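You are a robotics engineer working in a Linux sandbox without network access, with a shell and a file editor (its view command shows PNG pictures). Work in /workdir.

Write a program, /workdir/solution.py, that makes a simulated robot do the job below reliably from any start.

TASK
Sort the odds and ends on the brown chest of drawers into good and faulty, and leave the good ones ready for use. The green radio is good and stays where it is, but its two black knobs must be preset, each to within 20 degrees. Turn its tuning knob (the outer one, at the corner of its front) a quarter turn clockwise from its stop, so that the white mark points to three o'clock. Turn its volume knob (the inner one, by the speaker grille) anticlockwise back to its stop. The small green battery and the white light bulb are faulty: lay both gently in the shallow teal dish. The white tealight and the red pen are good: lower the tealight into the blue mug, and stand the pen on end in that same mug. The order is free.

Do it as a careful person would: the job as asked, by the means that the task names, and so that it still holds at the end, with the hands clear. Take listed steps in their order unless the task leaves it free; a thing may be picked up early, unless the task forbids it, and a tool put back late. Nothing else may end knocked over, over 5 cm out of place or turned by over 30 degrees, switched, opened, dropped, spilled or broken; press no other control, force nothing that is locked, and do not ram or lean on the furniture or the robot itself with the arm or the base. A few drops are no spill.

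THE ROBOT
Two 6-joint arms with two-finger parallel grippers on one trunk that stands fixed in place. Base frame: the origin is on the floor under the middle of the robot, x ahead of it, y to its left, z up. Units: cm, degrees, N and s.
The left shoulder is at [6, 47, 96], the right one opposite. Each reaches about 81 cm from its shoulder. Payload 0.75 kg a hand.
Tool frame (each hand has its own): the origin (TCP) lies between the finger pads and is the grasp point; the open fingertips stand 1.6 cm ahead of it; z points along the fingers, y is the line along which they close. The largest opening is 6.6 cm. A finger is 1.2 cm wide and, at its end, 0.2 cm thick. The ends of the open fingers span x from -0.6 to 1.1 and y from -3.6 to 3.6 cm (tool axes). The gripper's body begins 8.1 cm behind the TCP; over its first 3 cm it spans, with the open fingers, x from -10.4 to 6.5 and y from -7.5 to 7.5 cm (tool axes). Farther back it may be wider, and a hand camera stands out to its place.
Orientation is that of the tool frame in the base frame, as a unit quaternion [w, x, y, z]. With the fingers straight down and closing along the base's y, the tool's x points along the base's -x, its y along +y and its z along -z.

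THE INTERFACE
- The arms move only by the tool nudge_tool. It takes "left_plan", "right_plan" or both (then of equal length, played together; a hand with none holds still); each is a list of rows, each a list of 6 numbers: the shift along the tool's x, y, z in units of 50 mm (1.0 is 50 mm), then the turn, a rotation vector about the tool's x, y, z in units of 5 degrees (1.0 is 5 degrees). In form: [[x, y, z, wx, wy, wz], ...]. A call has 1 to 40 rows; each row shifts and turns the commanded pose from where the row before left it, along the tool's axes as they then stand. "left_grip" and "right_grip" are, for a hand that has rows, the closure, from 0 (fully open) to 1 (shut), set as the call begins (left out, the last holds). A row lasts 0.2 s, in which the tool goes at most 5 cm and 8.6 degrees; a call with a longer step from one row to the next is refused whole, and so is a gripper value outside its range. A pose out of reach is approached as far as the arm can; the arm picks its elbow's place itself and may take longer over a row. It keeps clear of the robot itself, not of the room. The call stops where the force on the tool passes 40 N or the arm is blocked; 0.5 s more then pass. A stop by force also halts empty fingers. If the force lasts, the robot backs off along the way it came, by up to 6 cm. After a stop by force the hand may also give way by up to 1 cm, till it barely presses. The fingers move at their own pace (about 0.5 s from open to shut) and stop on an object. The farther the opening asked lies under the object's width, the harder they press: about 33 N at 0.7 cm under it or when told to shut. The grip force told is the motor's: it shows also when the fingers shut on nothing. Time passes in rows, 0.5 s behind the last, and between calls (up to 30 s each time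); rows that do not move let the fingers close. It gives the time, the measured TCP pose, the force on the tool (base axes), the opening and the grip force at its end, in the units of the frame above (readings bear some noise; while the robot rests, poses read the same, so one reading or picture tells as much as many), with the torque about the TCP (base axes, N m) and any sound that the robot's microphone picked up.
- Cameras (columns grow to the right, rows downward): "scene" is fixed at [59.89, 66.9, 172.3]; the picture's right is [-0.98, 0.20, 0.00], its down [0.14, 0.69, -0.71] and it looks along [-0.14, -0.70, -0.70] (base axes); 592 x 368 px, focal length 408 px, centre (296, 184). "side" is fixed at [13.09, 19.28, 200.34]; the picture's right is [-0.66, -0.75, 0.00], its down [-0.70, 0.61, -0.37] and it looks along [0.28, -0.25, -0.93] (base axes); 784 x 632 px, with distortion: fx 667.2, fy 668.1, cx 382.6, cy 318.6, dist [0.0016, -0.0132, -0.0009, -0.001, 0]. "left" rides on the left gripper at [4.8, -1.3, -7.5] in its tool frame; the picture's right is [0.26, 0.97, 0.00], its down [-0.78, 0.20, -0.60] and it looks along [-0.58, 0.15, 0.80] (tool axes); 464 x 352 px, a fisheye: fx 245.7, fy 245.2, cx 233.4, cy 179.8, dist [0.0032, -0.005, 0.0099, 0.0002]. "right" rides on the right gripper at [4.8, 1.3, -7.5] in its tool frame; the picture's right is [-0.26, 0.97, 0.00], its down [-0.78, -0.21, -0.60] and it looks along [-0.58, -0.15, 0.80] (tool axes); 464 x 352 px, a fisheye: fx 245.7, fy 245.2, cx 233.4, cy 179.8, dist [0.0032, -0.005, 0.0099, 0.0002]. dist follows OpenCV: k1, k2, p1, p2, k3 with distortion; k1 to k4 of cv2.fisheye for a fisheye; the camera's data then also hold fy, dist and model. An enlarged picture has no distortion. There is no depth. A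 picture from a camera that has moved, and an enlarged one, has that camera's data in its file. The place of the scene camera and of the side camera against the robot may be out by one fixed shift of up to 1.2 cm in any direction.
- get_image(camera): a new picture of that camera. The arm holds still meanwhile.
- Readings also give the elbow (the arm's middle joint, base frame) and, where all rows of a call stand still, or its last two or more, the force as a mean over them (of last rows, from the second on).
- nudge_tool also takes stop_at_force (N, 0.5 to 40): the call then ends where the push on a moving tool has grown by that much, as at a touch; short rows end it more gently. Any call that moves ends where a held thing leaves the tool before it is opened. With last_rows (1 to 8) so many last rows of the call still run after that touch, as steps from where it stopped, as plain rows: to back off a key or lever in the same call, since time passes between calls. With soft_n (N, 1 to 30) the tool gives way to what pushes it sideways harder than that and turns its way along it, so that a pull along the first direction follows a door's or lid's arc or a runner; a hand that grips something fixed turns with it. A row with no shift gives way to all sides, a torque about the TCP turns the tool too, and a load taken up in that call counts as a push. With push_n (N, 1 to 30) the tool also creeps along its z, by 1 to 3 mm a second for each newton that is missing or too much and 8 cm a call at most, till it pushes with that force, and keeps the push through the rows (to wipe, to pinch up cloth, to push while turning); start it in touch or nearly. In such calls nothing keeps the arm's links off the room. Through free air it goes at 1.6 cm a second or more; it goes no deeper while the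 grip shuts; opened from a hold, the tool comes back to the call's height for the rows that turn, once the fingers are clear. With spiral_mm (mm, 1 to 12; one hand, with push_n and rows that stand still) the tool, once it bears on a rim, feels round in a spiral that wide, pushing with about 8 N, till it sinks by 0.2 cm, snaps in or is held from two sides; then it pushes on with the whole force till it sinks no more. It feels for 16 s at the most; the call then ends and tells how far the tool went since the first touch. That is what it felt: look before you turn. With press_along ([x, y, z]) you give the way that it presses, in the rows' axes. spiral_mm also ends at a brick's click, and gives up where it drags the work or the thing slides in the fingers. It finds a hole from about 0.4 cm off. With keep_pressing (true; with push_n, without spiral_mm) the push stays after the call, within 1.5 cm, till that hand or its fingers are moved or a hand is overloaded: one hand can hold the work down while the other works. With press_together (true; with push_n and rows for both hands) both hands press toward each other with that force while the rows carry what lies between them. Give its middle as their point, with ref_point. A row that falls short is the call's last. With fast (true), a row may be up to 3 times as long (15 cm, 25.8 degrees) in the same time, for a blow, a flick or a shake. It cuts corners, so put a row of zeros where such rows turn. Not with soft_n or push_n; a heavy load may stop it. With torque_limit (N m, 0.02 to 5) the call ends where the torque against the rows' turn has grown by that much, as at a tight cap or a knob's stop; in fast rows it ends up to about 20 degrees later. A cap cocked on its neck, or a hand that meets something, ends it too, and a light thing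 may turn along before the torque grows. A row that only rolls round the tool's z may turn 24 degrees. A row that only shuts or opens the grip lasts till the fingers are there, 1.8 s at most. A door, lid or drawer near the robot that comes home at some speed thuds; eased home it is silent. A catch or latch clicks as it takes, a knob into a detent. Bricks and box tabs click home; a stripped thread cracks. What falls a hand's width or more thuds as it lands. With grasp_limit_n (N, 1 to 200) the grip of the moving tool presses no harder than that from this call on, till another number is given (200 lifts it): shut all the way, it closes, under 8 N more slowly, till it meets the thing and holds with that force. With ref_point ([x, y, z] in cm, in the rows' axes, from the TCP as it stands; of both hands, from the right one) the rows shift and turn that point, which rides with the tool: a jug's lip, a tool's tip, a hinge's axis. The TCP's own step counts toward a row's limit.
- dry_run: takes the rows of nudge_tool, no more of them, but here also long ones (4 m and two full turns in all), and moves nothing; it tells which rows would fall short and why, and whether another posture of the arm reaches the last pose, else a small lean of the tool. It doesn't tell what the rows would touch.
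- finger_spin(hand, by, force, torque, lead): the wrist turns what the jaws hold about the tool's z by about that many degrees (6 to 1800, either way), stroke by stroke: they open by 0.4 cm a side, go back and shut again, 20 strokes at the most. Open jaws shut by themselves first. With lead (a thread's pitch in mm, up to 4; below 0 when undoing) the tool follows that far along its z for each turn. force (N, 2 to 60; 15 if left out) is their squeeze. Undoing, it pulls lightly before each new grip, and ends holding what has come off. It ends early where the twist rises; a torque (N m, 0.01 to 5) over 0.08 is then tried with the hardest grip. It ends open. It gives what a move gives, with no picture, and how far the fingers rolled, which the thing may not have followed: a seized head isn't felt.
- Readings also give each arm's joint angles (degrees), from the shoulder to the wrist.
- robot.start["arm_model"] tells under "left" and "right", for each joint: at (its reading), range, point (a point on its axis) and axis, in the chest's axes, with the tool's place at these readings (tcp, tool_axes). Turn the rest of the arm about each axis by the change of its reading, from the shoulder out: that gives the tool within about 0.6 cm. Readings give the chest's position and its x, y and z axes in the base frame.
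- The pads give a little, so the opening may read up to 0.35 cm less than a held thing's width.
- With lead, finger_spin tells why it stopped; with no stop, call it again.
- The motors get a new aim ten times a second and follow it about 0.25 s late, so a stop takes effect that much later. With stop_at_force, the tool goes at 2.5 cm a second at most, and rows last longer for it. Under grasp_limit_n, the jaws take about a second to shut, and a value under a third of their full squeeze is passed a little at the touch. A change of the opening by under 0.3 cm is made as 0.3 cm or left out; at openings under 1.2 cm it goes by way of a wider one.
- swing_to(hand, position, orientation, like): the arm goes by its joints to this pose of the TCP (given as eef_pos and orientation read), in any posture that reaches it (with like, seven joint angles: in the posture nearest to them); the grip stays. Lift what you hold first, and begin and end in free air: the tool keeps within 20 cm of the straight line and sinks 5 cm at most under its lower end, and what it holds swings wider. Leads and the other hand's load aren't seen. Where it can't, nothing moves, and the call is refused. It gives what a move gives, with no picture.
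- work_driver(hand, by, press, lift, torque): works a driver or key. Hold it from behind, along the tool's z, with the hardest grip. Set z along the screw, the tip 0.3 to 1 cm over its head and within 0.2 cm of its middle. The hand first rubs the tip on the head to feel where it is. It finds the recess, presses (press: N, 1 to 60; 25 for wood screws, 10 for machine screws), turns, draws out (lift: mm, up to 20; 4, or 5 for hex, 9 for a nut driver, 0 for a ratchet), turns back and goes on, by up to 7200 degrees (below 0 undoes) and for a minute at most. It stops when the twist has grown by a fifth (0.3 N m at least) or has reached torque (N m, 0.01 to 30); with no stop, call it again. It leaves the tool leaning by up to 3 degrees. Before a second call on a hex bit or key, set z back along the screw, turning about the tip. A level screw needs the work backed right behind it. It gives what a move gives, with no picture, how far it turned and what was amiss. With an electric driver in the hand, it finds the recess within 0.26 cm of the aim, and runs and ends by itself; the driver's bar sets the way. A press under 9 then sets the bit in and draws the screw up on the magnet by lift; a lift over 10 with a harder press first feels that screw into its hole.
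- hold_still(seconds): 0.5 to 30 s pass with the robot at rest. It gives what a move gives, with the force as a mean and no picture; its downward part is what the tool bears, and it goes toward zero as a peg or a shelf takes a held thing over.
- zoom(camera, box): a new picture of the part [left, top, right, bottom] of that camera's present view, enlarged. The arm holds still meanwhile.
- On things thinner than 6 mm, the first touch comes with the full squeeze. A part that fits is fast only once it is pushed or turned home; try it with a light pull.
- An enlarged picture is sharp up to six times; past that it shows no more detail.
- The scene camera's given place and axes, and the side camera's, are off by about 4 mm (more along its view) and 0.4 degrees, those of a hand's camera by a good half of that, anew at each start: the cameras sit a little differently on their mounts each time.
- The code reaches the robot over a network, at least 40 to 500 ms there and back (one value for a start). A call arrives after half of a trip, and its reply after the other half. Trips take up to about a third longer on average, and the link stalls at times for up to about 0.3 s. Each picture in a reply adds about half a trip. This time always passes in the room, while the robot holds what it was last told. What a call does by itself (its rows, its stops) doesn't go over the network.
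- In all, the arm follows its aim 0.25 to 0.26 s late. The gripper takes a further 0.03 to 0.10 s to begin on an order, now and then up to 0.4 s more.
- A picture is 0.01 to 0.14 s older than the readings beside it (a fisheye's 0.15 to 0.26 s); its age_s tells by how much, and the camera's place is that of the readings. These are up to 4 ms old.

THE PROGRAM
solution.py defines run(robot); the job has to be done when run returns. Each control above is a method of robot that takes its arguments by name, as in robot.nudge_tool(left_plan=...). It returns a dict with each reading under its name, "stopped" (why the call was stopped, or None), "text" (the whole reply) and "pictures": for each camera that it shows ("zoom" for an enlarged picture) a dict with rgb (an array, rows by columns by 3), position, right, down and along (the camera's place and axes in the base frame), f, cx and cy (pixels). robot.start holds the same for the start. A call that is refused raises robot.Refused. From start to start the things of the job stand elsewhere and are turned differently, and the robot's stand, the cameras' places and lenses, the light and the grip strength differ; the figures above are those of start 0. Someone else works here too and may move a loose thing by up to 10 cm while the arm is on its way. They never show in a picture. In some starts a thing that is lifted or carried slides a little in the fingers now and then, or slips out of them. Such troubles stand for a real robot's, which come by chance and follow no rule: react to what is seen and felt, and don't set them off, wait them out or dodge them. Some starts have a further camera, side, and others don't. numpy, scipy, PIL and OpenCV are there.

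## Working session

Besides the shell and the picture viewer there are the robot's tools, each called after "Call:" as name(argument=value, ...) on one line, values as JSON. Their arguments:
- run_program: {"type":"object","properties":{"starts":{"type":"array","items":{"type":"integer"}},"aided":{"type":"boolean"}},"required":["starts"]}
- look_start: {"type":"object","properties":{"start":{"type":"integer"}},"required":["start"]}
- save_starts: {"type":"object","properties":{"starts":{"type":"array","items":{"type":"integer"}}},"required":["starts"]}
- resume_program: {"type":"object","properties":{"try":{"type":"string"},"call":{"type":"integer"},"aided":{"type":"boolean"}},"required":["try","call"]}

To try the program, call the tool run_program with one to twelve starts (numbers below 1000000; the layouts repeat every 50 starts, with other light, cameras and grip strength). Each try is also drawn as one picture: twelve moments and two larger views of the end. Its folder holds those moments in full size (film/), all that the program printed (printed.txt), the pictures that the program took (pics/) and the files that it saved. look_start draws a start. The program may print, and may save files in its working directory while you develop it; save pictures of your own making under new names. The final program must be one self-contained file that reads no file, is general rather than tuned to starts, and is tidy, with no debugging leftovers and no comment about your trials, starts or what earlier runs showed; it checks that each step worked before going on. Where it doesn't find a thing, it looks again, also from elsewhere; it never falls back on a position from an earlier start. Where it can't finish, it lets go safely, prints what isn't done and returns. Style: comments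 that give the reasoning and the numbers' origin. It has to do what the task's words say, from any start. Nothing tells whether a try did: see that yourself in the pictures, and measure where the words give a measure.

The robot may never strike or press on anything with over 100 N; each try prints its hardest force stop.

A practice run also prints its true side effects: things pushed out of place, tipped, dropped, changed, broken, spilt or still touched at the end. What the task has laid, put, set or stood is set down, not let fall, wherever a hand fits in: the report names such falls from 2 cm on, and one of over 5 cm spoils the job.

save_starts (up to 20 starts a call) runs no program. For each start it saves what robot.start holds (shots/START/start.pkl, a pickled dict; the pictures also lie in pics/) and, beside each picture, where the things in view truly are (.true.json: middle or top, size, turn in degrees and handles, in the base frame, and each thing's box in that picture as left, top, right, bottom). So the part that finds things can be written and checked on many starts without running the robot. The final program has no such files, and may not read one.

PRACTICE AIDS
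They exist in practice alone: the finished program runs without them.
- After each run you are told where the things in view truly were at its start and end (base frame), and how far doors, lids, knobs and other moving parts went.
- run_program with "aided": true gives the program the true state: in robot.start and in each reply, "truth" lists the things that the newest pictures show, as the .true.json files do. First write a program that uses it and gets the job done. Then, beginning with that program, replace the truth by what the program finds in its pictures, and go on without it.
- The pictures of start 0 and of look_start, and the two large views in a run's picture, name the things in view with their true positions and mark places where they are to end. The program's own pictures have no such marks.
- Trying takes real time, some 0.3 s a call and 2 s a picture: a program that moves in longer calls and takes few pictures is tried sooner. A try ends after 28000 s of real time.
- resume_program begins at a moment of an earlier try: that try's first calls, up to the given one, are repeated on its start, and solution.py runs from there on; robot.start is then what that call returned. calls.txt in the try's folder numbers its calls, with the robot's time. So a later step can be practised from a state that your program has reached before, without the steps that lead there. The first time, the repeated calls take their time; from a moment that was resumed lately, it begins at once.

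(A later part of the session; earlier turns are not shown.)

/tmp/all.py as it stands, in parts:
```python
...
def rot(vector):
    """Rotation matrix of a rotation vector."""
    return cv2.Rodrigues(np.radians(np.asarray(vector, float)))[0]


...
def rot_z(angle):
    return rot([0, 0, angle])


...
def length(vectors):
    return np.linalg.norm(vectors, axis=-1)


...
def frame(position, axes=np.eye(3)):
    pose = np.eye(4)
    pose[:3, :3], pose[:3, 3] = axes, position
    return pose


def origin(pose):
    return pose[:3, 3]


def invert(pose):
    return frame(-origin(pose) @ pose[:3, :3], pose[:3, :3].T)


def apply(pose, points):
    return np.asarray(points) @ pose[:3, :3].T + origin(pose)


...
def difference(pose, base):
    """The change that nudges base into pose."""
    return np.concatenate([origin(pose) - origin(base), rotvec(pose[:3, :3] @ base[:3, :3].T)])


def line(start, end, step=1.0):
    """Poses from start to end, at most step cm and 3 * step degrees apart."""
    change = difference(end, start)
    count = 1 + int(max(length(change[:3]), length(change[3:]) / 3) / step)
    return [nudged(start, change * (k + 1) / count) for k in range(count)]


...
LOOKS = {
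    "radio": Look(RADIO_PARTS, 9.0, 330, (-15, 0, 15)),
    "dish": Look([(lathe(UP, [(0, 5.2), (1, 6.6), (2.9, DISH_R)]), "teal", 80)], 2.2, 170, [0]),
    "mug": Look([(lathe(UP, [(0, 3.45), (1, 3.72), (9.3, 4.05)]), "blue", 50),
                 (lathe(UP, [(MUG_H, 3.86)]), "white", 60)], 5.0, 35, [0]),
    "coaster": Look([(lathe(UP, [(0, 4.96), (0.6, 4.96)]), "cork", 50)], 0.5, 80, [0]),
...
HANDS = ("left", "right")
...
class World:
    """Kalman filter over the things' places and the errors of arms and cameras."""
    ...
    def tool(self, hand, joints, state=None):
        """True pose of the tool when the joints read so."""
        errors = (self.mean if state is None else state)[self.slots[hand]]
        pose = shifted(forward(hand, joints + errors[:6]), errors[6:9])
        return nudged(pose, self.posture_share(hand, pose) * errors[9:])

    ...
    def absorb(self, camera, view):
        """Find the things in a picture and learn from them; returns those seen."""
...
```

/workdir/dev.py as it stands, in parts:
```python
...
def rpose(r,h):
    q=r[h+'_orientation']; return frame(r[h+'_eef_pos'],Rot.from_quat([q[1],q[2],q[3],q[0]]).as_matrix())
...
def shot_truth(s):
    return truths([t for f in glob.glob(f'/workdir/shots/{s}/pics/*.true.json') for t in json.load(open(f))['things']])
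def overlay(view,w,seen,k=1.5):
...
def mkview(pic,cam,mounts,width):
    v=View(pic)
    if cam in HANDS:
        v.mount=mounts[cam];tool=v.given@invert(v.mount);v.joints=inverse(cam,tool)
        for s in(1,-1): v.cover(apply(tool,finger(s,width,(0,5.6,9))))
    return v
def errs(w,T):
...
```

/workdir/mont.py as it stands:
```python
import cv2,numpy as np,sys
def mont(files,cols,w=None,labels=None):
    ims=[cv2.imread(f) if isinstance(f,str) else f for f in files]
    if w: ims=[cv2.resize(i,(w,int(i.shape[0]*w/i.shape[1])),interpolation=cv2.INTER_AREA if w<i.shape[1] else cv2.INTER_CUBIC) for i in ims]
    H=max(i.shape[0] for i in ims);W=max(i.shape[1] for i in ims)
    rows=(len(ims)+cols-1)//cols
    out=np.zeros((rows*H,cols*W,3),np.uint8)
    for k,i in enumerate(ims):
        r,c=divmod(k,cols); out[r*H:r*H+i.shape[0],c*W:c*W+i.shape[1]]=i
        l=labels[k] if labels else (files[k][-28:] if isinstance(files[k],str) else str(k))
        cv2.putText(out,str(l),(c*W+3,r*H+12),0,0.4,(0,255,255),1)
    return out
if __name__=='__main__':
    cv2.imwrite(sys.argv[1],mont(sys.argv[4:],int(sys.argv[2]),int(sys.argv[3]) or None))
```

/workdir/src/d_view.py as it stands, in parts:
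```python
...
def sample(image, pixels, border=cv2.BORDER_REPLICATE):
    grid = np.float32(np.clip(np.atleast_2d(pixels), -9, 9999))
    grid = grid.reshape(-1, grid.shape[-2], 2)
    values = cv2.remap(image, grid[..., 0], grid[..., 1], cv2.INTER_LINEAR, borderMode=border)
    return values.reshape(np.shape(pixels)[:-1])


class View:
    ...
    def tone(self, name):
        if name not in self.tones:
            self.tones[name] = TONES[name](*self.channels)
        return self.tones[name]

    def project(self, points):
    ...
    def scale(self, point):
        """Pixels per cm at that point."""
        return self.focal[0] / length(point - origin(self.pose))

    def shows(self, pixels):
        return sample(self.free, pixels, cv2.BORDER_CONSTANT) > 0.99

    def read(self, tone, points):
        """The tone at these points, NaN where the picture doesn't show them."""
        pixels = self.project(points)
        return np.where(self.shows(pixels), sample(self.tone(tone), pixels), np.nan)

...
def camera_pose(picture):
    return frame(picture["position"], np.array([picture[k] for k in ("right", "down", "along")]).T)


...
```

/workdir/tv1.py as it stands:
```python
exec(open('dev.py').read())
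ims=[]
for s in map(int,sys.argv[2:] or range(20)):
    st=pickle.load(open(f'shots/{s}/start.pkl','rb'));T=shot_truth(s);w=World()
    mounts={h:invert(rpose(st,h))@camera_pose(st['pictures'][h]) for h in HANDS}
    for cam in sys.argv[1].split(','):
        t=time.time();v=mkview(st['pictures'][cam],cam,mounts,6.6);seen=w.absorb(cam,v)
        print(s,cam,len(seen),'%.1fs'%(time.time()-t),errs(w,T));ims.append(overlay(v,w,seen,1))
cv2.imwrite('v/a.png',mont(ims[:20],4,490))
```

View /workdir/v/a.png

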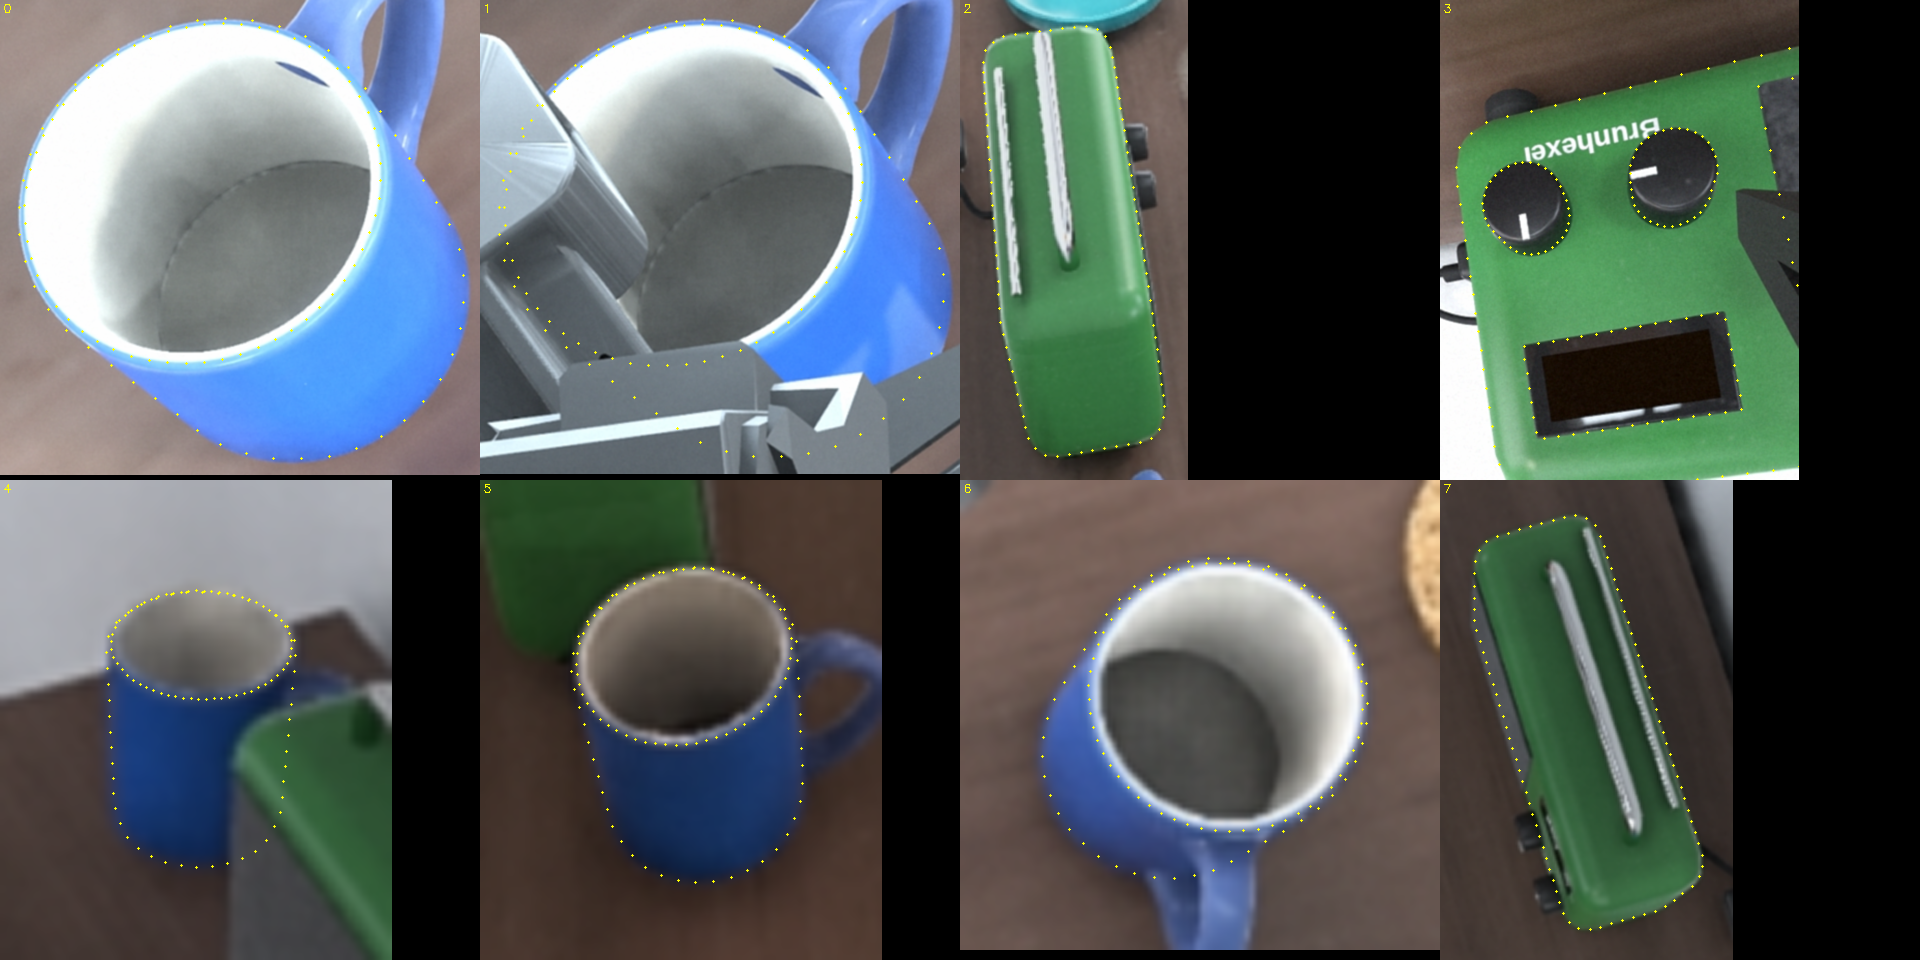

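```bash
cd /workdir && cat > tv4.py <<'EOF'
exec(open('dev.py').read())
O=pickle.load(open('poseerr.pkl','rb'));ims=[]
for s in map(int,sys.argv[1:]):
    L=pickle.load(open(f'runs/004_start{s}/log.pkl','rb'));st=L[0][3];T=shot_truth(s);w=World();cnt={h:0 for h in HANDS}
    mounts={h:invert(rpose(st,h))@camera_pose(st['pictures'][h]) for h in HANDS}
    seq=[(c,st['pictures'][c],0) for c in('scene',)]+[(a['camera'],r['pictures'][a['camera']],1) for n,tag,a,r in L if n=='get_image' and a['camera']!='side']
    for cam,pic,_ in seq:
        t=time.time();v=mkview(pic,cam,mounts,6.6);x=''
        if cam in HANDS:
            p,R,q,dp,dr,H,g=O[s,cam][cnt[cam]];cnt[cam]+=1;true=frame(p+dp,rot(dr)@R);before=difference(w.tool(cam,v.joints),true)
        seen=w.absorb(cam,v)
        if cam in HANDS: a=difference(w.tool(cam,v.joints),true);x='pre %.1f %.1f post %s %.1f'%(length(before[:3]),length(before[3:]),a[:3].round(1),length(a[3:]))
        print(s,cam,''.join(n[0].upper() if n in seen else '.' for n in LOOKS),x,errs(w,T));ims.append(overlay(v,w,seen,1))
cv2.imwrite('v/b.png',mont(ims[2::2][:16],4,490))
EOF
python3 tv1.py scene > /tmp/o1 & python3 tv4.py 1 4 7 > /tmp/o2; wait; cat /tmp/o1 /tmp/o2
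```

```text
0 scene 8 0.4s radi -0.4 0.5 -0 | dish -0.2 0.5 | mug -0.2 0.5 2 | coas -3.6 -71.4 | bulb -0.1 0.5 -1 | teal -0.1 0.5 | pen -0.3 0.1 -3 | batt -0.3 0.4 -0
1 scene 8 0.4s radi 0.4 0.2 -0 | dish 0.1 -0.0 | mug 0.6 0.4 -4 | coas 0.6 0.2 | bulb 0.2 0.2 3 | teal 0.4 0.3 | pen 0.2 0.0 -3 | batt 0.1 0.1 2
2 scene 6 0.5s radi --- | dish 0.2 0.2 | mug --- | coas 0.6 1.0 | bulb 0.2 0.5 -0 | teal 0.5 0.7 | pen 0.5 0.5 -1 | batt 0.3 0.5 -0
3 scene 7 0.3s radi -0.9 0.5 -0 | dish -1.3 0.8 | mug -0.9 0.3 3 | coas --- | bulb -1.0 0.9 1 | teal -0.9 0.6 | pen -0.8 0.2 -1 | batt -1.0 0.5 -1
4 scene 8 0.3s radi 0.3 -0.8 1 | dish -0.0 -0.8 | mug -0.5 -0.4 -4 | coas -0.5 -0.8 | bulb -0.0 -1.2 4 | teal -0.1 -0.8 | pen -0.4 -0.6 1 | batt -1.0 -1.5 0
5 scene 7 0.3s radi --- | dish 0.7 -0.5 | mug 0.1 -0.3 2 | coas 0.2 -0.6 | bulb 0.8 -0.7 -0 | teal 0.4 -0.4 | pen 0.4 -0.4 0 | batt 1.0 -1.0 0
6 scene 8 0.3s radi -0.6 0.2 -0 | dish -0.6 -0.1 | mug -0.4 0.3 -3 | coas -0.4 0.1 | bulb -0.5 -0.0 0 | teal -0.4 0.2 | pen -0.3 0.3 -0 | batt -0.0 -0.4 -2
7 scene 7 0.4s radi -1.1 -0.5 0 | dish -0.9 -0.4 | mug --- | coas -1.6 -0.7 | bulb -0.7 -0.4 3 | teal -1.2 -0.6 | pen -1.3 -0.4 -4 | batt -0.3 -0.3 0
8 scene 8 0.4s radi -1.0 0.5 0 | dish -1.1 0.5 | mug -1.2 0.6 6 | coas -1.1 0.4 | bulb -1.0 0.4 1 | teal -1.1 0.5 | pen -1.1 0.2 -2 | batt -1.2 0.4 -1
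9 scene 8 0.5s radi 0.3 -0.4 -1 | dish 0.4 -0.6 | mug 0.4 -0.4 -7 | coas 0.6 -0.4 | bulb 0.5 -0.6 1 | teal 0.5 -0.3 | pen 0.7 -0.7 -2 | batt 0.4 -0.7 -0
10 scene 8 0.4s radi -0.6 0.3 -0 | dish -1.0 0.1 | mug -0.5 0.3 6 | coas -0.5 0.3 | bulb -1.1 0.3 1 | teal -0.8 0.4 | pen -0.5 0.3 -1 | batt -0.7 0.1 -0
11 scene 6 0.4s radi --- | dish 0.5 -0.5 | mug -0.1 0.0 0 | coas --- | bulb 0.3 -0.5 4 | teal 0.2 -0.2 | pen 0.4 -0.3 0 | batt 0.1 -0.5 2
12 scene 7 0.4s radi -0.5 -0.2 0 | dish -0.5 -0.2 | mug -0.7 -0.0 0 | coas -0.8 -0.4 | bulb --- | teal -0.6 -0.3 | pen -0.6 -0.7 -0 | batt -1.1 -0.8 0
13 scene 7 0.4s radi -1.0 -0.1 -0 | dish -1.1 -0.1 | mug -1.2 0.1 -5 | coas --- | bulb -1.0 0.0 2 | teal -1.2 0.1 | pen -1.1 -0.0 -0 | batt -1.0 0.5 1
14 scene 8 0.4s radi -0.2 0.3 -0 | dish -0.3 -0.0 | mug -0.2 0.3 -2 | coas 0.0 0.1 | bulb -0.4 1.0 171 | teal 0.0 0.3 | pen -0.2 0.1 -0 | batt -0.2 -0.4 -1
15 scene 8 0.4s radi -0.6 0.3 0 | dish -1.1 -0.2 | mug -0.8 0.3 1 | coas -0.8 -0.0 | bulb -3.5 -4.5 -73 | teal -0.7 0.1 | pen -0.9 -0.4 -2 | batt -0.7 -0.2 -1
16 scene 5 0.4s radi --- | dish 0.0 0.8 | mug 0.1 0.8 -1 | coas --- | bulb --- | teal 0.3 0.8 | pen -0.1 0.4 -1 | batt 1.0 0.4 -2
17 scene 8 0.4s radi -0.3 -0.6 -0 | dish -0.7 -0.8 | mug -0.7 -0.6 -3 | coas -0.5 -0.8 | bulb -0.6 -0.8 2 | teal -0.6 -0.7 | pen -0.4 -0.6 -0 | batt -0.4 -1.9 -1
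18 scene 6 0.4s radi --- | dish 0.1 -0.3 | mug 0.1 0.3 2 | coas --- | bulb 0.1 -0.2 1 | teal 0.2 0.2 | pen 0.2 -0.3 -1 | batt -0.2 -0.4 -0
19 scene 8 0.4s radi 1.3 0.4 0 | dish 1.3 0.6 | mug 1.2 0.4 4 | coas 1.3 0.1 | bulb 1.5 0.5 3 | teal 1.4 0.3 | pen 1.4 0.4 -0 | batt 1.3 0.0 1
1 scene RDMCBTPB  radi 0.4 0.2 -0 | dish 0.1 -0.0 | mug 0.6 0.4 -4 | coas 0.6 0.2 | bulb 0.2 0.2 3 | teal 0.4 0.3 | pen 0.2 0.0 -3 | batt 0.1 0.1 2
1 scene RDMCBTPB  radi 0.5 0.4 -0 | dish 0.2 0.3 | mug 0.6 0.5 -4 | coas 0.7 0.3 | bulb 0.3 0.4 3 | teal 0.5 0.5 | pen 0.3 0.2 -3 | batt 0.2 0.3 1
1 scene RDMCBTPB  radi 0.5 0.5 -0 | dish 0.2 0.4 | mug 0.7 0.6 -4 | coas 0.7 0.4 | bulb 0.4 0.6 3 | teal 0.5 0.6 | pen 0.4 0.3 -3 | batt 0.2 0.4 1
1 left ..M...P. pre 1.0 2.4 post [0.3 0.3 0.9] 1.3 radi 0.4 0.1 -0 | dish 0.2 -0.1 | mug 0.6 0.1 -4 | coas 0.6 -0.0 | bulb 0.3 0.1 3 | teal 0.5 0.2 | pen 0.3 -0.2 -3 | batt 0.2 -0.1 1
1 left RDM..TP. pre 0.5 1.2 post [0.6 0.  0.1] 0.8 radi 0.4 0.2 -0 | dish 0.1 0.0 | mug 0.6 0.2 -4 | coas 0.7 0.1 | bulb 0.3 0.2 3 | teal 23.6 -35.8 | pen 0.3 -0.1 -3 | batt 0.1 0.0 1
1 left RDMC.TPB pre 0.9 1.2 post [ 0.3 -0.1  0.6] 0.9 radi 0.3 0.2 -0 | dish 0.1 0.1 | mug 0.5 0.3 -4 | coas 25.6 -82.5 | bulb 0.3 0.3 3 | teal 23.4 -36.2 | pen 0.3 0.0 -2 | batt 0.1 0.1 1
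1 left R.MC.... pre 0.9 0.9 post [ 0.4  0.7 -0.1] 0.6 radi 0.3 0.2 -1 | dish 0.0 0.1 | mug 0.5 0.3 -4 | coas 0.6 0.4 | bulb 0.2 0.3 3 | teal 23.4 -36.2 | pen 0.2 0.1 -3 | batt 0.1 0.1 1
1 left RD..BTPB pre 0.3 0.6 post [ 0.2  0.  -0. ] 0.2 radi 0.2 0.1 -0 | dish 0.0 0.0 | mug 0.4 0.3 -4 | coas 0.5 0.3 | bulb 0.2 0.2 3 | teal 23.3 -36.3 | pen 0.2 -0.0 -2 | batt 0.1 0.0 1
1 left RDM..... pre 0.7 0.9 post [ 0.4 -0.   0.2] 0.7 radi 0.2 0.2 -0 | dish -0.0 0.0 | mug 0.3 0.3 -4 | coas 0.5 0.3 | bulb 0.1 0.2 3 | teal 23.2 -36.3 | pen 0.1 -0.0 -2 | batt 0.0 0.0 1
1 left R.MC.... pre 0.9 1.7 post [0.6 0.5 0. ] 1.5 radi 0.1 0.1 -1 | dish -0.1 0.0 | mug 0.3 0.2 -4 | coas 0.4 0.3 | bulb 0.0 0.2 3 | teal 23.2 -36.3 | pen 0.1 -0.1 -2 | batt -0.0 0.0 1
1 left RD..BT.B pre 0.2 0.9 post [-0.   0.1  0.1] 0.4 radi 0.1 0.1 -1 | dish -0.1 -0.0 | mug 0.2 0.2 -4 | coas 0.3 0.3 | bulb 0.0 0.1 3 | teal 0.1 0.1 | pen 0.0 -0.1 -2 | batt -0.0 -0.1 1
1 left RDM..TPB pre 0.1 1.5 post [-0.2 -0.1  0. ] 1.0 radi 0.1 0.1 -1 | dish -0.1 -0.0 | mug 0.2 0.2 -4 | coas 0.3 0.3 | bulb -0.0 0.1 3 | teal 0.1 0.1 | pen 0.0 -0.1 -2 | batt 0.3 0.5 -0
1 left R.MCBTP. pre 0.3 1.6 post [0.1 0.  0.4] 1.2 radi 0.1 0.1 -1 | dish -0.1 0.0 | mug 0.2 0.2 -4 | coas 0.3 0.3 | bulb 6.8 54.8 140 | teal 0.1 0.2 | pen 0.1 -0.0 -2 | batt 0.4 0.6 -0
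1 left R.M...PB pre 1.2 2.0 post [ 0.7 -0.6  0.4] 2.4 radi 0.2 0.1 -1 | dish 0.0 0.0 | mug 0.3 0.2 -4 | coas 0.4 0.3 | bulb 6.9 54.8 140 | teal 0.2 0.2 | pen 0.1 -0.0 -2 | batt 0.5 0.6 0
1 left RD...... pre 0.6 2.0 post [-0.1 -0.4  0.2] 1.1 radi 0.2 0.0 -1 | dish 0.0 -0.1 | mug 0.3 0.1 -4 | coas 0.4 0.2 | bulb 6.9 54.7 140 | teal 0.2 0.1 | pen 0.2 -0.1 -2 | batt 0.5 0.5 0
1 left RD...... pre 0.3 0.2 post [-0.1  0.1  0. ] 0.5 radi 0.2 0.0 -1 | dish 0.0 -0.1 | mug 0.3 0.1 -4 | coas 0.4 0.2 | bulb 6.9 54.7 140 | teal 0.2 0.1 | pen 0.1 -0.1 -2 | batt 0.5 0.5 0
1 left R....... pre 0.6 1.3 post [ 0.1 -0.5  0.2] 1.4 radi 0.2 0.0 -1 | dish 0.0 -0.1 | mug 0.3 0.1 -4 | coas 0.4 0.2 | bulb 6.9 54.7 140 | teal 0.2 0.1 | pen 0.1 -0.1 -2 | batt 0.5 0.5 0
1 right .D...... pre 0.6 2.9 post [0.  0.  0.4] 0.7 radi 0.2 0.0 -1 | dish 0.0 -0.1 | mug 0.3 0.1 -4 | coas 0.4 0.2 | bulb 6.9 54.7 140 | teal 0.2 0.1 | pen 0.2 -0.1 -2 | batt 0.5 0.5 0
1 right RD...T.. pre 0.9 2.0 post [-0.3  0.1  0.6] 0.9 radi 0.3 0.1 -0 | dish 0.2 -0.0 | mug 0.4 0.1 -4 | coas 0.5 0.2 | bulb 7.0 54.7 140 | teal 40.3 0.5 | pen 0.3 -0.1 -2 | batt 0.6 0.6 0
1 right R.M..TPB pre 0.4 1.2 post [0.3 0.4 0.1] 0.5 radi 0.4 0.1 -0 | dish 0.2 0.0 | mug 0.4 0.1 -4 | coas 0.5 0.3 | bulb 7.0 54.7 140 | teal 0.4 0.1 | pen 0.3 -0.1 -2 | batt 0.6 0.6 0
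1 right RDM...PB pre 0.3 1.5 post [-0.1  0.   0.3] 1.0 radi 0.4 0.0 -0 | dish 0.3 -0.0 | mug 0.5 0.1 -4 | coas 0.5 0.2 | bulb 7.0 54.7 140 | teal 0.4 0.1 | pen 0.3 -0.1 -2 | batt 0.6 0.5 0
1 right .D..BT.. pre 0.5 1.0 post [0.  0.3 0.3] 0.9 radi 0.4 0.0 -0 | dish 0.3 -0.0 | mug 0.5 0.1 -4 | coas 0.6 0.2 | bulb 0.3 0.4 -0 | teal 0.5 0.1 | pen 0.3 -0.1 -2 | batt 0.7 0.5 0
1 right RD...... pre 1.0 1.5 post [0.4 0.5 0.7] 1.5 radi 0.4 0.0 -0 | dish 0.3 0.0 | mug 0.5 0.1 -4 | coas 0.5 0.2 | bulb 0.3 0.4 -0 | teal 0.4 0.1 | pen 0.3 -0.1 -2 | batt 0.7 0.5 0
1 right RD...... pre 0.5 0.9 post [0.1 0.3 0.3] 0.8 radi 0.4 0.0 -0 | dish 0.3 0.0 | mug 0.5 0.1 -4 | coas 0.5 0.2 | bulb 0.3 0.4 -0 | teal 0.4 0.1 | pen 0.3 -0.1 -2 | batt 0.6 0.5 0
1 right .D..BT.. pre 0.2 0.7 post [0.2 0.3 0.1] 0.5 radi 0.4 0.0 -0 | dish 0.3 0.0 | mug 0.5 0.1 -4 | coas 0.6 0.2 | bulb 0.3 0.3 0 | teal 0.4 0.1 | pen 0.3 -0.1 -2 | batt 0.7 0.5 0
1 right .D..B... pre 0.3 1.6 post [0.1 0.  0.1] 1.2 radi 0.5 0.0 -0 | dish 0.4 0.0 | mug 0.5 0.1 -4 | coas 0.6 0.2 | bulb 0.3 0.3 0 | teal 0.5 0.1 | pen 0.4 -0.1 -2 | batt 0.7 0.5 0
1 right ....B... pre 0.5 2.0 post [-0.   0.5  0.1] 1.9 radi 0.5 0.0 -0 | dish 0.4 0.0 | mug 0.5 0.1 -4 | coas 0.6 0.2 | bulb 0.4 0.3 -0 | teal 0.5 0.1 | pen 0.4 -0.1 -2 | batt 0.7 0.5 0
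1 right .D..B..B pre 0.5 0.9 post [0.3 0.2 0.3] 0.8 radi 0.5 0.0 -0 | dish 0.4 0.0 | mug 0.5 0.1 -4 | coas 0.6 0.2 | bulb 0.4 0.3 0 | teal 0.5 0.1 | pen 0.4 -0.1 -2 | batt 0.7 0.5 0
1 right RD...T.. pre 0.3 1.2 post [0.3 0.1 0.1] 0.8 radi 0.4 0.0 -0 | dish 0.4 0.0 | mug 0.5 0.1 -4 | coas 0.6 0.2 | bulb 0.3 0.3 0 | teal 21.4 -39.1 | pen 0.4 -0.1 -2 | batt 0.7 0.5 0
1 right RD...T.. pre 0.6 1.9 post [ 0.3  0.4 -0.2] 1.5 radi 0.4 0.0 -1 | dish 0.4 0.0 | mug 0.5 0.1 -4 | coas 0.6 0.2 | bulb 0.3 0.3 0 | teal 21.4 -39.2 | pen 0.3 -0.1 -2 | batt 0.7 0.5 0
1 right RD...T.. pre 0.1 0.6 post [ 0.2 -0.1  0.1] 0.5 radi 0.4 0.0 -1 | dish 0.4 0.0 | mug 0.5 0.1 -4 | coas 0.5 0.2 | bulb 0.3 0.2 0 | teal 21.4 -39.3 | pen 0.3 -0.1 -2 | batt 0.7 0.5 0
4 scene RDMCBTPB  radi 0.3 -0.8 1 | dish -0.0 -0.8 | mug -0.5 -0.4 -4 | coas -0.5 -0.8 | bulb -0.0 -1.2 4 | teal -0.1 -0.8 | pen -0.4 -0.6 1 | batt -1.0 -1.5 0
4 scene RDMCBTPB  radi 0.2 -0.8 1 | dish -0.1 -0.7 | mug -0.5 -0.4 -4 | coas -0.6 -0.7 | bulb -0.1 -1.2 4 | teal -0.2 -0.8 | pen -0.5 -0.6 1 | batt -1.1 -1.4 0
4 scene RDMCBTPB  radi 0.2 -0.7 1 | dish -0.1 -0.7 | mug -0.6 -0.3 -4 | coas -0.6 -0.7 | bulb -0.1 -1.1 4 | teal -0.3 -0.7 | pen -0.6 -0.5 1 | batt -1.2 -1.3 0
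4 left R.MC..P. pre 0.4 1.2 post [-0.1  0.1 -0.4] 1.5 radi 0.6 -0.4 1 | dish 0.4 -0.3 | mug -0.1 -0.1 -4 | coas -0.1 -0.5 | bulb 0.4 -0.8 4 | teal 0.3 -0.4 | pen -0.0 -0.3 1 | batt -0.6 -1.0 0
4 left RDM.BTPB pre 0.3 1.1 post [ 0.  -0.   0.3] 0.6 radi 0.5 0.0 1 | dish 0.5 -0.0 | mug 0.0 0.2 -4 | coas -0.0 -0.2 | bulb 0.5 -0.4 5 | teal 0.4 -0.1 | pen 0.1 0.0 1 | batt -0.6 -0.8 0
4 left ..MC.TP. pre 0.6 1.2 post [ 0.4  0.1 -0.2] 0.7 radi 0.6 0.0 1 | dish 0.6 -0.0 | mug 0.1 0.2 -4 | coas 0.1 -0.1 | bulb 0.6 -0.4 5 | teal 0.5 -0.1 | pen 0.2 0.0 1 | batt -0.5 -0.7 0
4 left ....BTP. pre 0.3 0.7 post [ 0.2 -0.   0.2] 0.6 radi 0.6 0.1 1 | dish 0.5 -0.0 | mug 0.1 0.2 -4 | coas 0.0 -0.1 | bulb 0.5 -0.3 5 | teal 0.4 -0.1 | pen 0.1 0.1 1 | batt -0.5 -0.7 -0
4 left .DM.BTPB pre 0.3 1.2 post [ 0.3  0.1 -0.1] 0.9 radi 0.6 0.1 1 | dish 0.5 0.0 | mug 0.0 0.2 -4 | coas 0.0 -0.0 | bulb 0.5 -0.3 5 | teal 0.4 -0.0 | pen 0.1 0.1 1 | batt -0.1 -0.3 -2
4 left ..MC..P. pre 0.5 1.4 post [-0.1  0.  -0.5] 1.1 radi 0.5 0.1 1 | dish 0.4 0.0 | mug 0.0 0.2 -4 | coas -0.0 0.0 | bulb 0.5 -0.3 5 | teal 0.3 -0.0 | pen 0.1 0.2 1 | batt -0.1 -0.2 -2
4 left ...C..P. pre 0.2 1.2 post [ 0.  -0.2 -0.2] 1.0 radi 0.5 0.1 1 | dish 0.5 0.0 | mug 0.0 0.2 -4 | coas 0.0 0.0 | bulb 0.5 -0.3 5 | teal 0.4 -0.0 | pen 0.1 0.2 1 | batt -0.1 -0.3 -2
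4 left ..MC.TP. pre 0.5 0.8 post [ 0.2  0.1 -0.3] 0.6 radi 0.5 0.1 1 | dish 0.4 -0.0 | mug 0.0 0.2 6 | coas 0.0 -0.0 | bulb 0.5 -0.3 5 | teal 0.4 -0.1 | pen 0.1 0.1 1 | batt -0.1 -0.3 -2
4 left R.MCBTP. pre 0.3 0.8 post [ 0.   0.  -0.1] 1.0 radi 0.5 0.1 1 | dish 0.5 -0.1 | mug 0.1 0.1 6 | coas 0.1 -0.1 | bulb 0.6 -0.4 5 | teal 0.4 -0.1 | pen 0.1 0.1 1 | batt -0.1 -0.3 -2
4 left R.M..TP. pre 0.4 0.7 post [ 0.1  0.4 -0. ] 0.8 radi 0.5 0.1 0 | dish 0.5 -0.1 | mug 0.1 0.1 6 | coas 0.1 -0.1 | bulb 0.6 -0.4 5 | teal 0.5 -0.1 | pen 0.2 0.1 1 | batt -0.1 -0.3 -2
4 left ......P. pre 0.3 1.3 post [ 0.1 -0.2  0.3] 1.3 radi 0.5 0.1 0 | dish 0.5 -0.1 | mug 0.1 0.1 6 | coas 0.1 -0.1 | bulb 0.6 -0.4 5 | teal 0.5 -0.1 | pen 0.2 0.1 1 | batt -0.1 -0.3 -2
4 left RDMC..PB pre 0.3 0.8 post [ 0.1 -0.1 -0.2] 0.6 radi 0.5 -0.0 0 | dish 0.6 -0.2 | mug 0.2 0.0 6 | coas 0.2 -0.1 | bulb 0.6 -0.5 5 | teal 0.5 -0.2 | pen 0.2 0.0 1 | batt -0.0 -0.4 -1
4 left RDMC..PB pre 0.4 0.5 post [ 0.2  0.1 -0.3] 0.6 radi 0.4 -0.0 0 | dish 0.6 -0.2 | mug 0.2 0.0 6 | coas 0.2 -0.1 | bulb 0.6 -0.5 5 | teal 0.5 -0.2 | pen 0.2 -0.0 1 | batt 0.3 -0.4 5
4 left R.....P. pre 0.5 0.7 post [ 0.4 -0.1  0.2] 0.5 radi 0.5 -0.0 0 | dish 0.7 -0.3 | mug 0.2 -0.0 6 | coas 0.2 -0.1 | bulb 0.7 -0.5 5 | teal 0.6 -0.2 | pen 0.3 -0.1 1 | batt 0.3 -0.4 5
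4 right RD..BTP. pre 0.3 2.0 post [ 0.5 -0.   0.1] 0.4 radi 0.4 0.1 0 | dish 0.7 -0.0 | mug 0.2 0.2 6 | coas 0.2 0.0 | bulb 0.6 -0.2 3 | teal 0.5 0.0 | pen 0.3 0.1 1 | batt 0.3 -0.2 5
4 right RD.C.TPB pre 0.9 1.0 post [ 0.6 -0.   0.2] 0.8 radi 0.5 0.2 0 | dish 0.7 0.1 | mug 0.2 0.2 6 | coas 0.2 0.1 | bulb 0.7 -0.1 3 | teal 0.5 0.1 | pen 0.4 0.3 -1 | batt 0.2 -0.2 1
4 right RD.CBTP. pre 0.4 0.9 post [ 0.4 -0.1  0. ] 0.3 radi 0.5 0.2 0 | dish 0.7 0.0 | mug 0.2 0.2 6 | coas 0.2 0.1 | bulb 0.6 -0.0 2 | teal 0.5 0.0 | pen 0.4 0.3 -1 | batt 0.2 -0.2 1
4 right R..CBTPB pre 0.8 0.5 post [ 0.5 -0.4  0.2] 0.3 radi 0.4 0.1 0 | dish 0.6 -0.1 | mug 0.2 0.1 6 | coas 0.2 0.1 | bulb 0.6 -0.1 2 | teal 0.5 -0.0 | pen 0.4 0.3 -1 | batt 1.5 0.7 1
4 right .D..BT.. pre 0.9 1.0 post [0.6 0.4 0.1] 1.1 radi 0.5 0.1 0 | dish 0.7 -0.0 | mug 0.2 0.1 6 | coas 0.2 0.1 | bulb 0.6 -0.1 2 | teal 0.5 -0.0 | pen 0.4 0.3 -1 | batt 1.5 0.7 2
4 right .D..BT.. pre 0.3 1.1 post [ 0.4  0.1 -0. ] 0.4 radi 0.4 0.1 0 | dish 0.7 -0.0 | mug 0.2 0.2 6 | coas 0.2 0.1 | bulb 0.6 -0.1 2 | teal 0.5 0.0 | pen 0.4 0.3 -1 | batt 1.5 0.7 1
4 right R...BTPB pre 0.8 0.5 post [0.5 0.1 0.2] 0.5 radi 0.4 0.1 0 | dish 0.7 0.0 | mug 0.2 0.2 6 | coas 0.2 0.1 | bulb 0.6 -0.1 2 | teal 0.5 0.0 | pen 0.4 0.3 -1 | batt 0.6 0.2 2
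4 right RD..BT.B pre 0.5 0.8 post [ 0.4 -0.2 -0. ] 0.3 radi 0.4 0.1 0 | dish 0.6 0.0 | mug 0.2 0.2 6 | coas 0.2 0.1 | bulb 0.6 -0.1 2 | teal 0.5 0.0 | pen 0.4 0.3 -1 | batt 0.6 0.1 1
4 right RD..BT.B pre 0.9 0.9 post [ 0.8 -0.2  0.1] 0.9 radi 0.4 0.1 0 | dish 0.7 0.0 | mug 0.2 0.2 6 | coas 0.2 0.1 | bulb 0.6 -0.1 2 | teal 0.5 0.1 | pen 0.4 0.4 -1 | batt 1.0 0.4 -0
4 right .D..BT.. pre 0.6 0.7 post [ 0.6 -0.1  0.1] 0.4 radi 0.4 0.1 0 | dish 0.6 0.0 | mug 0.2 0.2 6 | coas 0.2 0.1 | bulb 0.6 -0.1 1 | teal 0.5 0.1 | pen 0.4 0.4 -1 | batt 0.9 0.4 -0
4 right .D.C.TPB pre 0.4 1.0 post [ 0.5 -0.  -0. ] 0.5 radi 0.4 0.1 0 | dish 0.6 0.0 | mug 0.2 0.2 6 | coas 0.2 0.2 | bulb 0.6 -0.1 2 | teal 0.5 0.1 | pen 0.4 0.4 -1 | batt 0.9 0.4 0
4 right RD..BTPB pre 0.9 0.5 post [0.6 0.2 0.2] 0.4 radi 0.4 0.1 0 | dish 0.6 0.0 | mug 0.2 0.2 6 | coas 0.2 0.2 | bulb 0.6 -0.0 2 | teal 0.5 0.1 | pen 0.4 0.4 -1 | batt 0.9 0.4 0
4 right RD...TPB pre 0.6 0.9 post [ 0.5 -0.2 -0.1] 0.9 radi 0.4 0.2 0 | dish 0.6 0.1 | mug 0.2 0.2 6 | coas 0.2 0.2 | bulb 0.6 -0.0 2 | teal 0.5 0.1 | pen 0.4 0.4 -1 | batt 0.9 0.4 1
4 right RD...T.B pre 0.7 0.7 post [0.6 0.1 0.2] 0.8 radi 0.4 0.2 0 | dish 0.7 0.1 | mug 0.2 0.2 6 | coas 0.2 0.2 | bulb 0.6 -0.0 2 | teal 21.1 -36.8 | pen 0.4 0.4 -1 | batt 0.9 0.4 1
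7 scene RD.CBTPB  radi -1.1 -0.5 0 | dish -0.9 -0.4 | mug --- | coas -1.6 -0.7 | bulb -0.7 -0.4 3 | teal -1.2 -0.6 | pen -1.3 -0.4 -4 | batt -0.3 -0.3 0
7 scene RD.CBTPB  radi -1.1 -0.5 0 | dish -1.0 -0.4 | mug --- | coas -1.6 -0.7 | bulb -0.7 -0.4 3 | teal -1.2 -0.6 | pen -1.3 -0.3 -4 | batt -0.3 -0.3 0
7 scene RDMC.TPB  radi -1.1 -0.5 0 | dish -1.0 -0.4 | mug -1.6 -0.9 -116 | coas -1.6 -0.7 | bulb -0.7 -0.5 3 | teal -1.2 -0.6 | pen -1.3 -0.4 -4 | batt -0.4 -0.3 0
7 left RD.C.TP. pre 0.6 3.5 post [-0.1 -0.1  0.1] 0.6 radi 0.0 -0.0 0 | dish 0.1 -0.1 | mug -0.3 -0.4 -116 | coas -0.2 -0.1 | bulb 0.3 -0.0 3 | teal 0.0 -0.1 | pen 0.0 0.0 -2 | batt 0.7 0.1 0
7 left R.M..... pre 1.1 1.7 post [-1.   0.1  0.2] 2.1 radi -0.2 0.2 0 | dish -0.1 0.1 | mug -0.5 0.2 4 | coas -0.5 0.1 | bulb 0.1 0.1 3 | teal -0.2 0.1 | pen -0.3 0.3 -2 | batt 0.5 0.2 0
7 left R.MC.TP. pre 0.6 2.1 post [-0.4  0.1  0.2] 0.8 radi -0.2 0.2 0 | dish -0.1 0.1 | mug -0.5 0.2 4 | coas -0.5 0.2 | bulb 0.1 0.1 3 | teal -0.2 0.1 | pen -0.3 0.3 -1 | batt 0.5 0.2 0
7 left R.M..TP. pre 0.8 1.2 post [-0.3  0.3  0.2] 0.2 radi -0.2 0.2 0 | dish -0.1 0.1 | mug -0.5 0.2 4 | coas -0.5 0.1 | bulb 0.1 0.1 3 | teal -0.2 0.1 | pen -0.2 0.2 -0 | batt 0.5 0.3 0
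7 left R..C.TP. pre 0.6 2.2 post [-0.1  0.5  0.2] 1.1 radi -0.2 0.2 0 | dish -0.0 0.1 | mug -0.4 0.2 4 | coas -0.5 0.1 | bulb 0.1 0.1 3 | teal -0.2 0.1 | pen -0.2 0.2 -0 | batt 0.5 0.3 0
7 left R.MC.... pre 1.1 2.7 post [-1. -0.  0.] 2.7 radi -0.2 0.2 0 | dish -0.0 0.1 | mug -0.4 0.2 4 | coas -0.4 0.1 | bulb 0.1 0.1 3 | teal -0.1 0.1 | pen -0.2 0.2 -0 | batt 0.5 0.2 0
7 left RD.CBTP. pre 0.6 0.5 post [-0.3  0.   0.2] 0.5 radi -0.2 0.1 0 | dish 0.0 0.1 | mug -0.4 0.2 4 | coas -0.4 0.1 | bulb 1.3 67.2 31 | teal -0.1 0.0 | pen -0.1 0.2 -0 | batt 0.6 0.2 0
7 left R..C.TP. pre 1.0 1.2 post [-0.   0.6  0.3] 1.2 radi -0.0 0.1 -0 | dish 0.1 0.1 | mug -0.2 0.2 4 | coas -0.2 0.1 | bulb 1.4 67.2 31 | teal 0.0 0.1 | pen 0.0 0.2 -0 | batt 0.7 0.2 0
7 left ..MC.TP. pre 1.2 2.7 post [-1.1  0.3  0. ] 2.7 radi -0.1 0.1 -0 | dish 0.0 0.1 | mug -0.3 0.2 4 | coas -0.3 0.1 | bulb 1.3 67.3 31 | teal -0.1 0.1 | pen -0.1 0.2 -0 | batt 0.6 0.2 0
7 left ..M..... pre 1.1 2.7 post [-0.9  0.4  0. ] 2.8 radi -0.1 0.1 -0 | dish 0.0 0.0 | mug -0.3 0.2 4 | coas -0.3 0.1 | bulb 1.3 67.2 31 | teal -0.1 0.0 | pen -0.1 0.2 -0 | batt 0.6 0.2 0
7 left RD...TPB pre 0.3 1.0 post [-0.1  0.1  0.2] 0.2 radi -0.1 0.2 -0 | dish -0.0 0.0 | mug -0.4 0.2 4 | coas -0.3 0.1 | bulb 1.3 67.3 31 | teal -0.1 0.1 | pen -0.1 0.2 -0 | batt 0.6 0.2 0
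7 left RDM..... pre 0.4 0.9 post [-0.1  0.1  0.2] 0.4 radi -0.1 0.1 -0 | dish 0.0 -0.0 | mug -0.3 0.2 4 | coas -0.2 0.1 | bulb 1.4 67.2 31 | teal -0.1 0.1 | pen -0.1 0.2 -0 | batt 0.6 0.2 0
7 left R.....P. pre 0.5 0.8 post [-0.4  0.1  0.2] 0.6 radi -0.1 0.1 -0 | dish 0.0 -0.0 | mug -0.2 0.2 4 | coas -0.2 0.1 | bulb 1.4 67.2 31 | teal -0.0 0.1 | pen -0.1 0.2 -0 | batt 0.6 0.2 0
7 left RDM..... pre 0.3 1.4 post [-0.   0.1  0.3] 1.0 radi -0.1 0.2 -0 | dish 0.0 0.0 | mug -0.2 0.2 4 | coas -0.2 0.1 | bulb 1.4 67.3 31 | teal -0.0 0.1 | pen -0.1 0.2 -0 | batt 0.6 0.2 0
7 right RDM..TP. pre 0.7 6.7 post [ 0.2 -0.2  0.1] 0.3 radi 0.1 -0.0 0 | dish 0.3 -0.1 | mug 0.0 0.0 4 | coas 0.0 -0.1 | bulb 1.7 67.1 31 | teal 0.2 -0.1 | pen 0.2 0.0 -0 | batt 0.9 0.1 0
7 right .D..BTPB pre 1.0 1.8 post [ 0.3 -0.6 -0. ] 0.6 radi 0.1 -0.2 0 | dish 0.3 -0.3 | mug -0.0 -0.1 4 | coas -0.0 -0.2 | bulb 0.5 -0.4 1 | teal 0.2 -0.3 | pen 0.1 -0.1 -0 | batt 0.8 -0.2 0
7 right RD.....B pre 0.4 3.0 post [-0.3 -0.5 -0.3] 2.0 radi 0.1 -0.2 -0 | dish 0.3 -0.3 | mug -0.0 -0.1 4 | coas -0.0 -0.2 | bulb 0.4 -0.4 1 | teal 0.2 -0.2 | pen 0.1 -0.1 -0 | batt 0.8 -0.2 0
7 right .D..BT.B pre 1.0 0.7 post [ 0.  -0.7 -0.1] 1.0 radi 0.0 -0.2 -0 | dish 0.2 -0.3 | mug -0.1 -0.1 4 | coas -0.1 -0.2 | bulb 0.3 -0.4 1 | teal 35.5 -14.2 | pen 0.1 -0.1 -0 | batt 0.7 -0.2 -0
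7 right RDMC.TP. pre 0.4 1.6 post [ 0.1 -0.4 -0. ] 0.7 radi 0.1 -0.3 -0 | dish 0.3 -0.4 | mug -0.1 -0.2 4 | coas -0.1 -0.2 | bulb 0.3 -0.5 1 | teal 0.1 -0.4 | pen 0.1 -0.2 -0 | batt 0.7 -0.2 -0
7 right RD...... pre 1.0 2.2 post [-0.3 -0.7 -0.1] 0.9 radi 0.0 -0.3 -0 | dish 0.2 -0.4 | mug -0.1 -0.3 4 | coas -0.1 -0.3 | bulb 0.3 -0.5 1 | teal 0.1 -0.5 | pen 0.1 -0.2 -0 | batt 0.7 -0.3 -0
7 right RD.C.TP. pre 0.6 1.2 post [ 0.2 -0.4  0.1] 0.4 radi 0.0 -0.3 -0 | dish 0.2 -0.4 | mug -0.1 -0.3 4 | coas -0.1 -0.3 | bulb 0.3 -0.5 1 | teal 0.1 -0.4 | pen 0.1 -0.2 -0 | batt 0.7 -0.3 -0
7 right .D.....B pre 1.5 2.0 post [ 0.1 -1.   0. ] 2.3 radi -0.1 -0.4 -0 | dish 0.1 -0.5 | mug -0.2 -0.3 4 | coas -0.1 -0.3 | bulb 0.1 -0.5 1 | teal 0.0 -0.4 | pen -0.0 -0.2 -0 | batt 0.5 -0.3 -0
7 right .D..B... pre 0.6 2.6 post [-0.1 -0.9  0.1] 1.3 radi -0.1 -0.4 -0 | dish 0.1 -0.5 | mug -0.2 -0.3 4 | coas -0.2 -0.3 | bulb 0.1 -0.5 1 | teal 0.0 -0.4 | pen -0.0 -0.3 -0 | batt 0.5 -0.3 -0
7 right RDMC.TPB pre 1.0 1.3 post [-0.3 -0.7  0. ] 0.4 radi -0.1 -0.4 -0 | dish 0.1 -0.5 | mug -0.2 -0.3 4 | coas -0.2 -0.3 | bulb 0.1 -0.5 1 | teal -0.0 -0.4 | pen -0.1 -0.3 -0 | batt 0.5 -0.4 -0
7 right RDM....B pre 1.3 1.0 post [ 0.2 -0.6  0.8] 1.4 radi -0.1 -0.5 -0 | dish 0.0 -0.6 | mug -0.2 -0.3 4 | coas -0.2 -0.3 | bulb -0.0 -0.6 1 | teal -0.1 -0.4 | pen -0.1 -0.3 -0 | batt 0.4 -0.4 -0
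7 right RDM..T.. pre 1.0 0.7 post [ 0.3 -0.3  0.6] 1.3 radi -0.1 -0.5 -0 | dish 0.0 -0.5 | mug -0.2 -0.3 4 | coas -0.2 -0.3 | bulb -0.0 -0.5 1 | teal 15.8 -51.1 | pen -0.1 -0.3 -0 | batt 0.4 -0.4 0
7 right RD...T.B pre 1.1 1.7 post [ 0.2 -0.7  0.4] 1.1 radi -0.1 -0.4 -0 | dish 0.0 -0.5 | mug -0.2 -0.3 4 | coas -0.2 -0.3 | bulb 0.0 -0.5 1 | teal 15.7 -50.9 | pen -0.1 -0.3 -0 | batt 0.5 -0.4 -0
7 right RD...... pre 0.8 1.2 post [-0.1 -0.5  0.3] 1.0 radi -0.1 -0.4 -0 | dish 0.0 -0.5 | mug -0.2 -0.3 4 | coas -0.2 -0.2 | bulb 0.0 -0.5 1 | teal 15.7 -50.8 | pen -0.1 -0.2 -0 | batt 0.5 -0.3 -0
```

```bash
cd /workdir && cat > tv5.py <<'EOF'
exec(open('dev.py').read())
O=pickle.load(open('poseerr.pkl','rb'));ims=[]
for s in (1,4,7):
    L=pickle.load(open(f'runs/004_start{s}/log.pkl','rb'));st=L[0][3];T=shot_truth(s);cnt={h:0 for h in HANDS};C=[]
    mounts={h:invert(rpose(st,h))@camera_pose(st['pictures'][h]) for h in HANDS}
    for n,tag,a,r in L:
        if n=='get_image' and a['camera'] in HANDS:
            cam=a['camera'];v=mkview(r['pictures'][cam],cam,mounts,6.6);p,R,q,dp,dr,H,g=O[s,cam][cnt[cam]];cnt[cam]+=1;v.pose=frame(p+dp,rot(dr)@R)@mounts[cam]
            P=frame((*T['battery'][:2],86.7),rot_z(T['battery'][2]));xs=np.arange(-4,4,.025);ys=np.arange(-2,2,.025)
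            G=apply(P,np.stack(np.broadcast_arrays(xs,ys[:,None],0),-1));px=v.project(G)
            if v.shows(px).mean()>.9:
                im=np.uint8(np.stack([sample(c,px) for c in v.channels[::-1]],-1));t=np.uint8(np.clip(sample(v.tone('green'),px)*3+60,0,255))
                im=np.vstack([im,cv2.merge([t]*3)])
                for x in(-2.5,0,2.5):cv2.line(im,(int((x+4)*40),0),(int((x+4)*40),25),(0,255,255))
                C.append((-v.scale(origin(P)),len(C),im))
    ims+=[c[2] for c in sorted(C)[:5]]
cv2.imwrite('v/a.png',mont(ims,5))
EOF
python3 tv5.py
```

```text
(no output)
```

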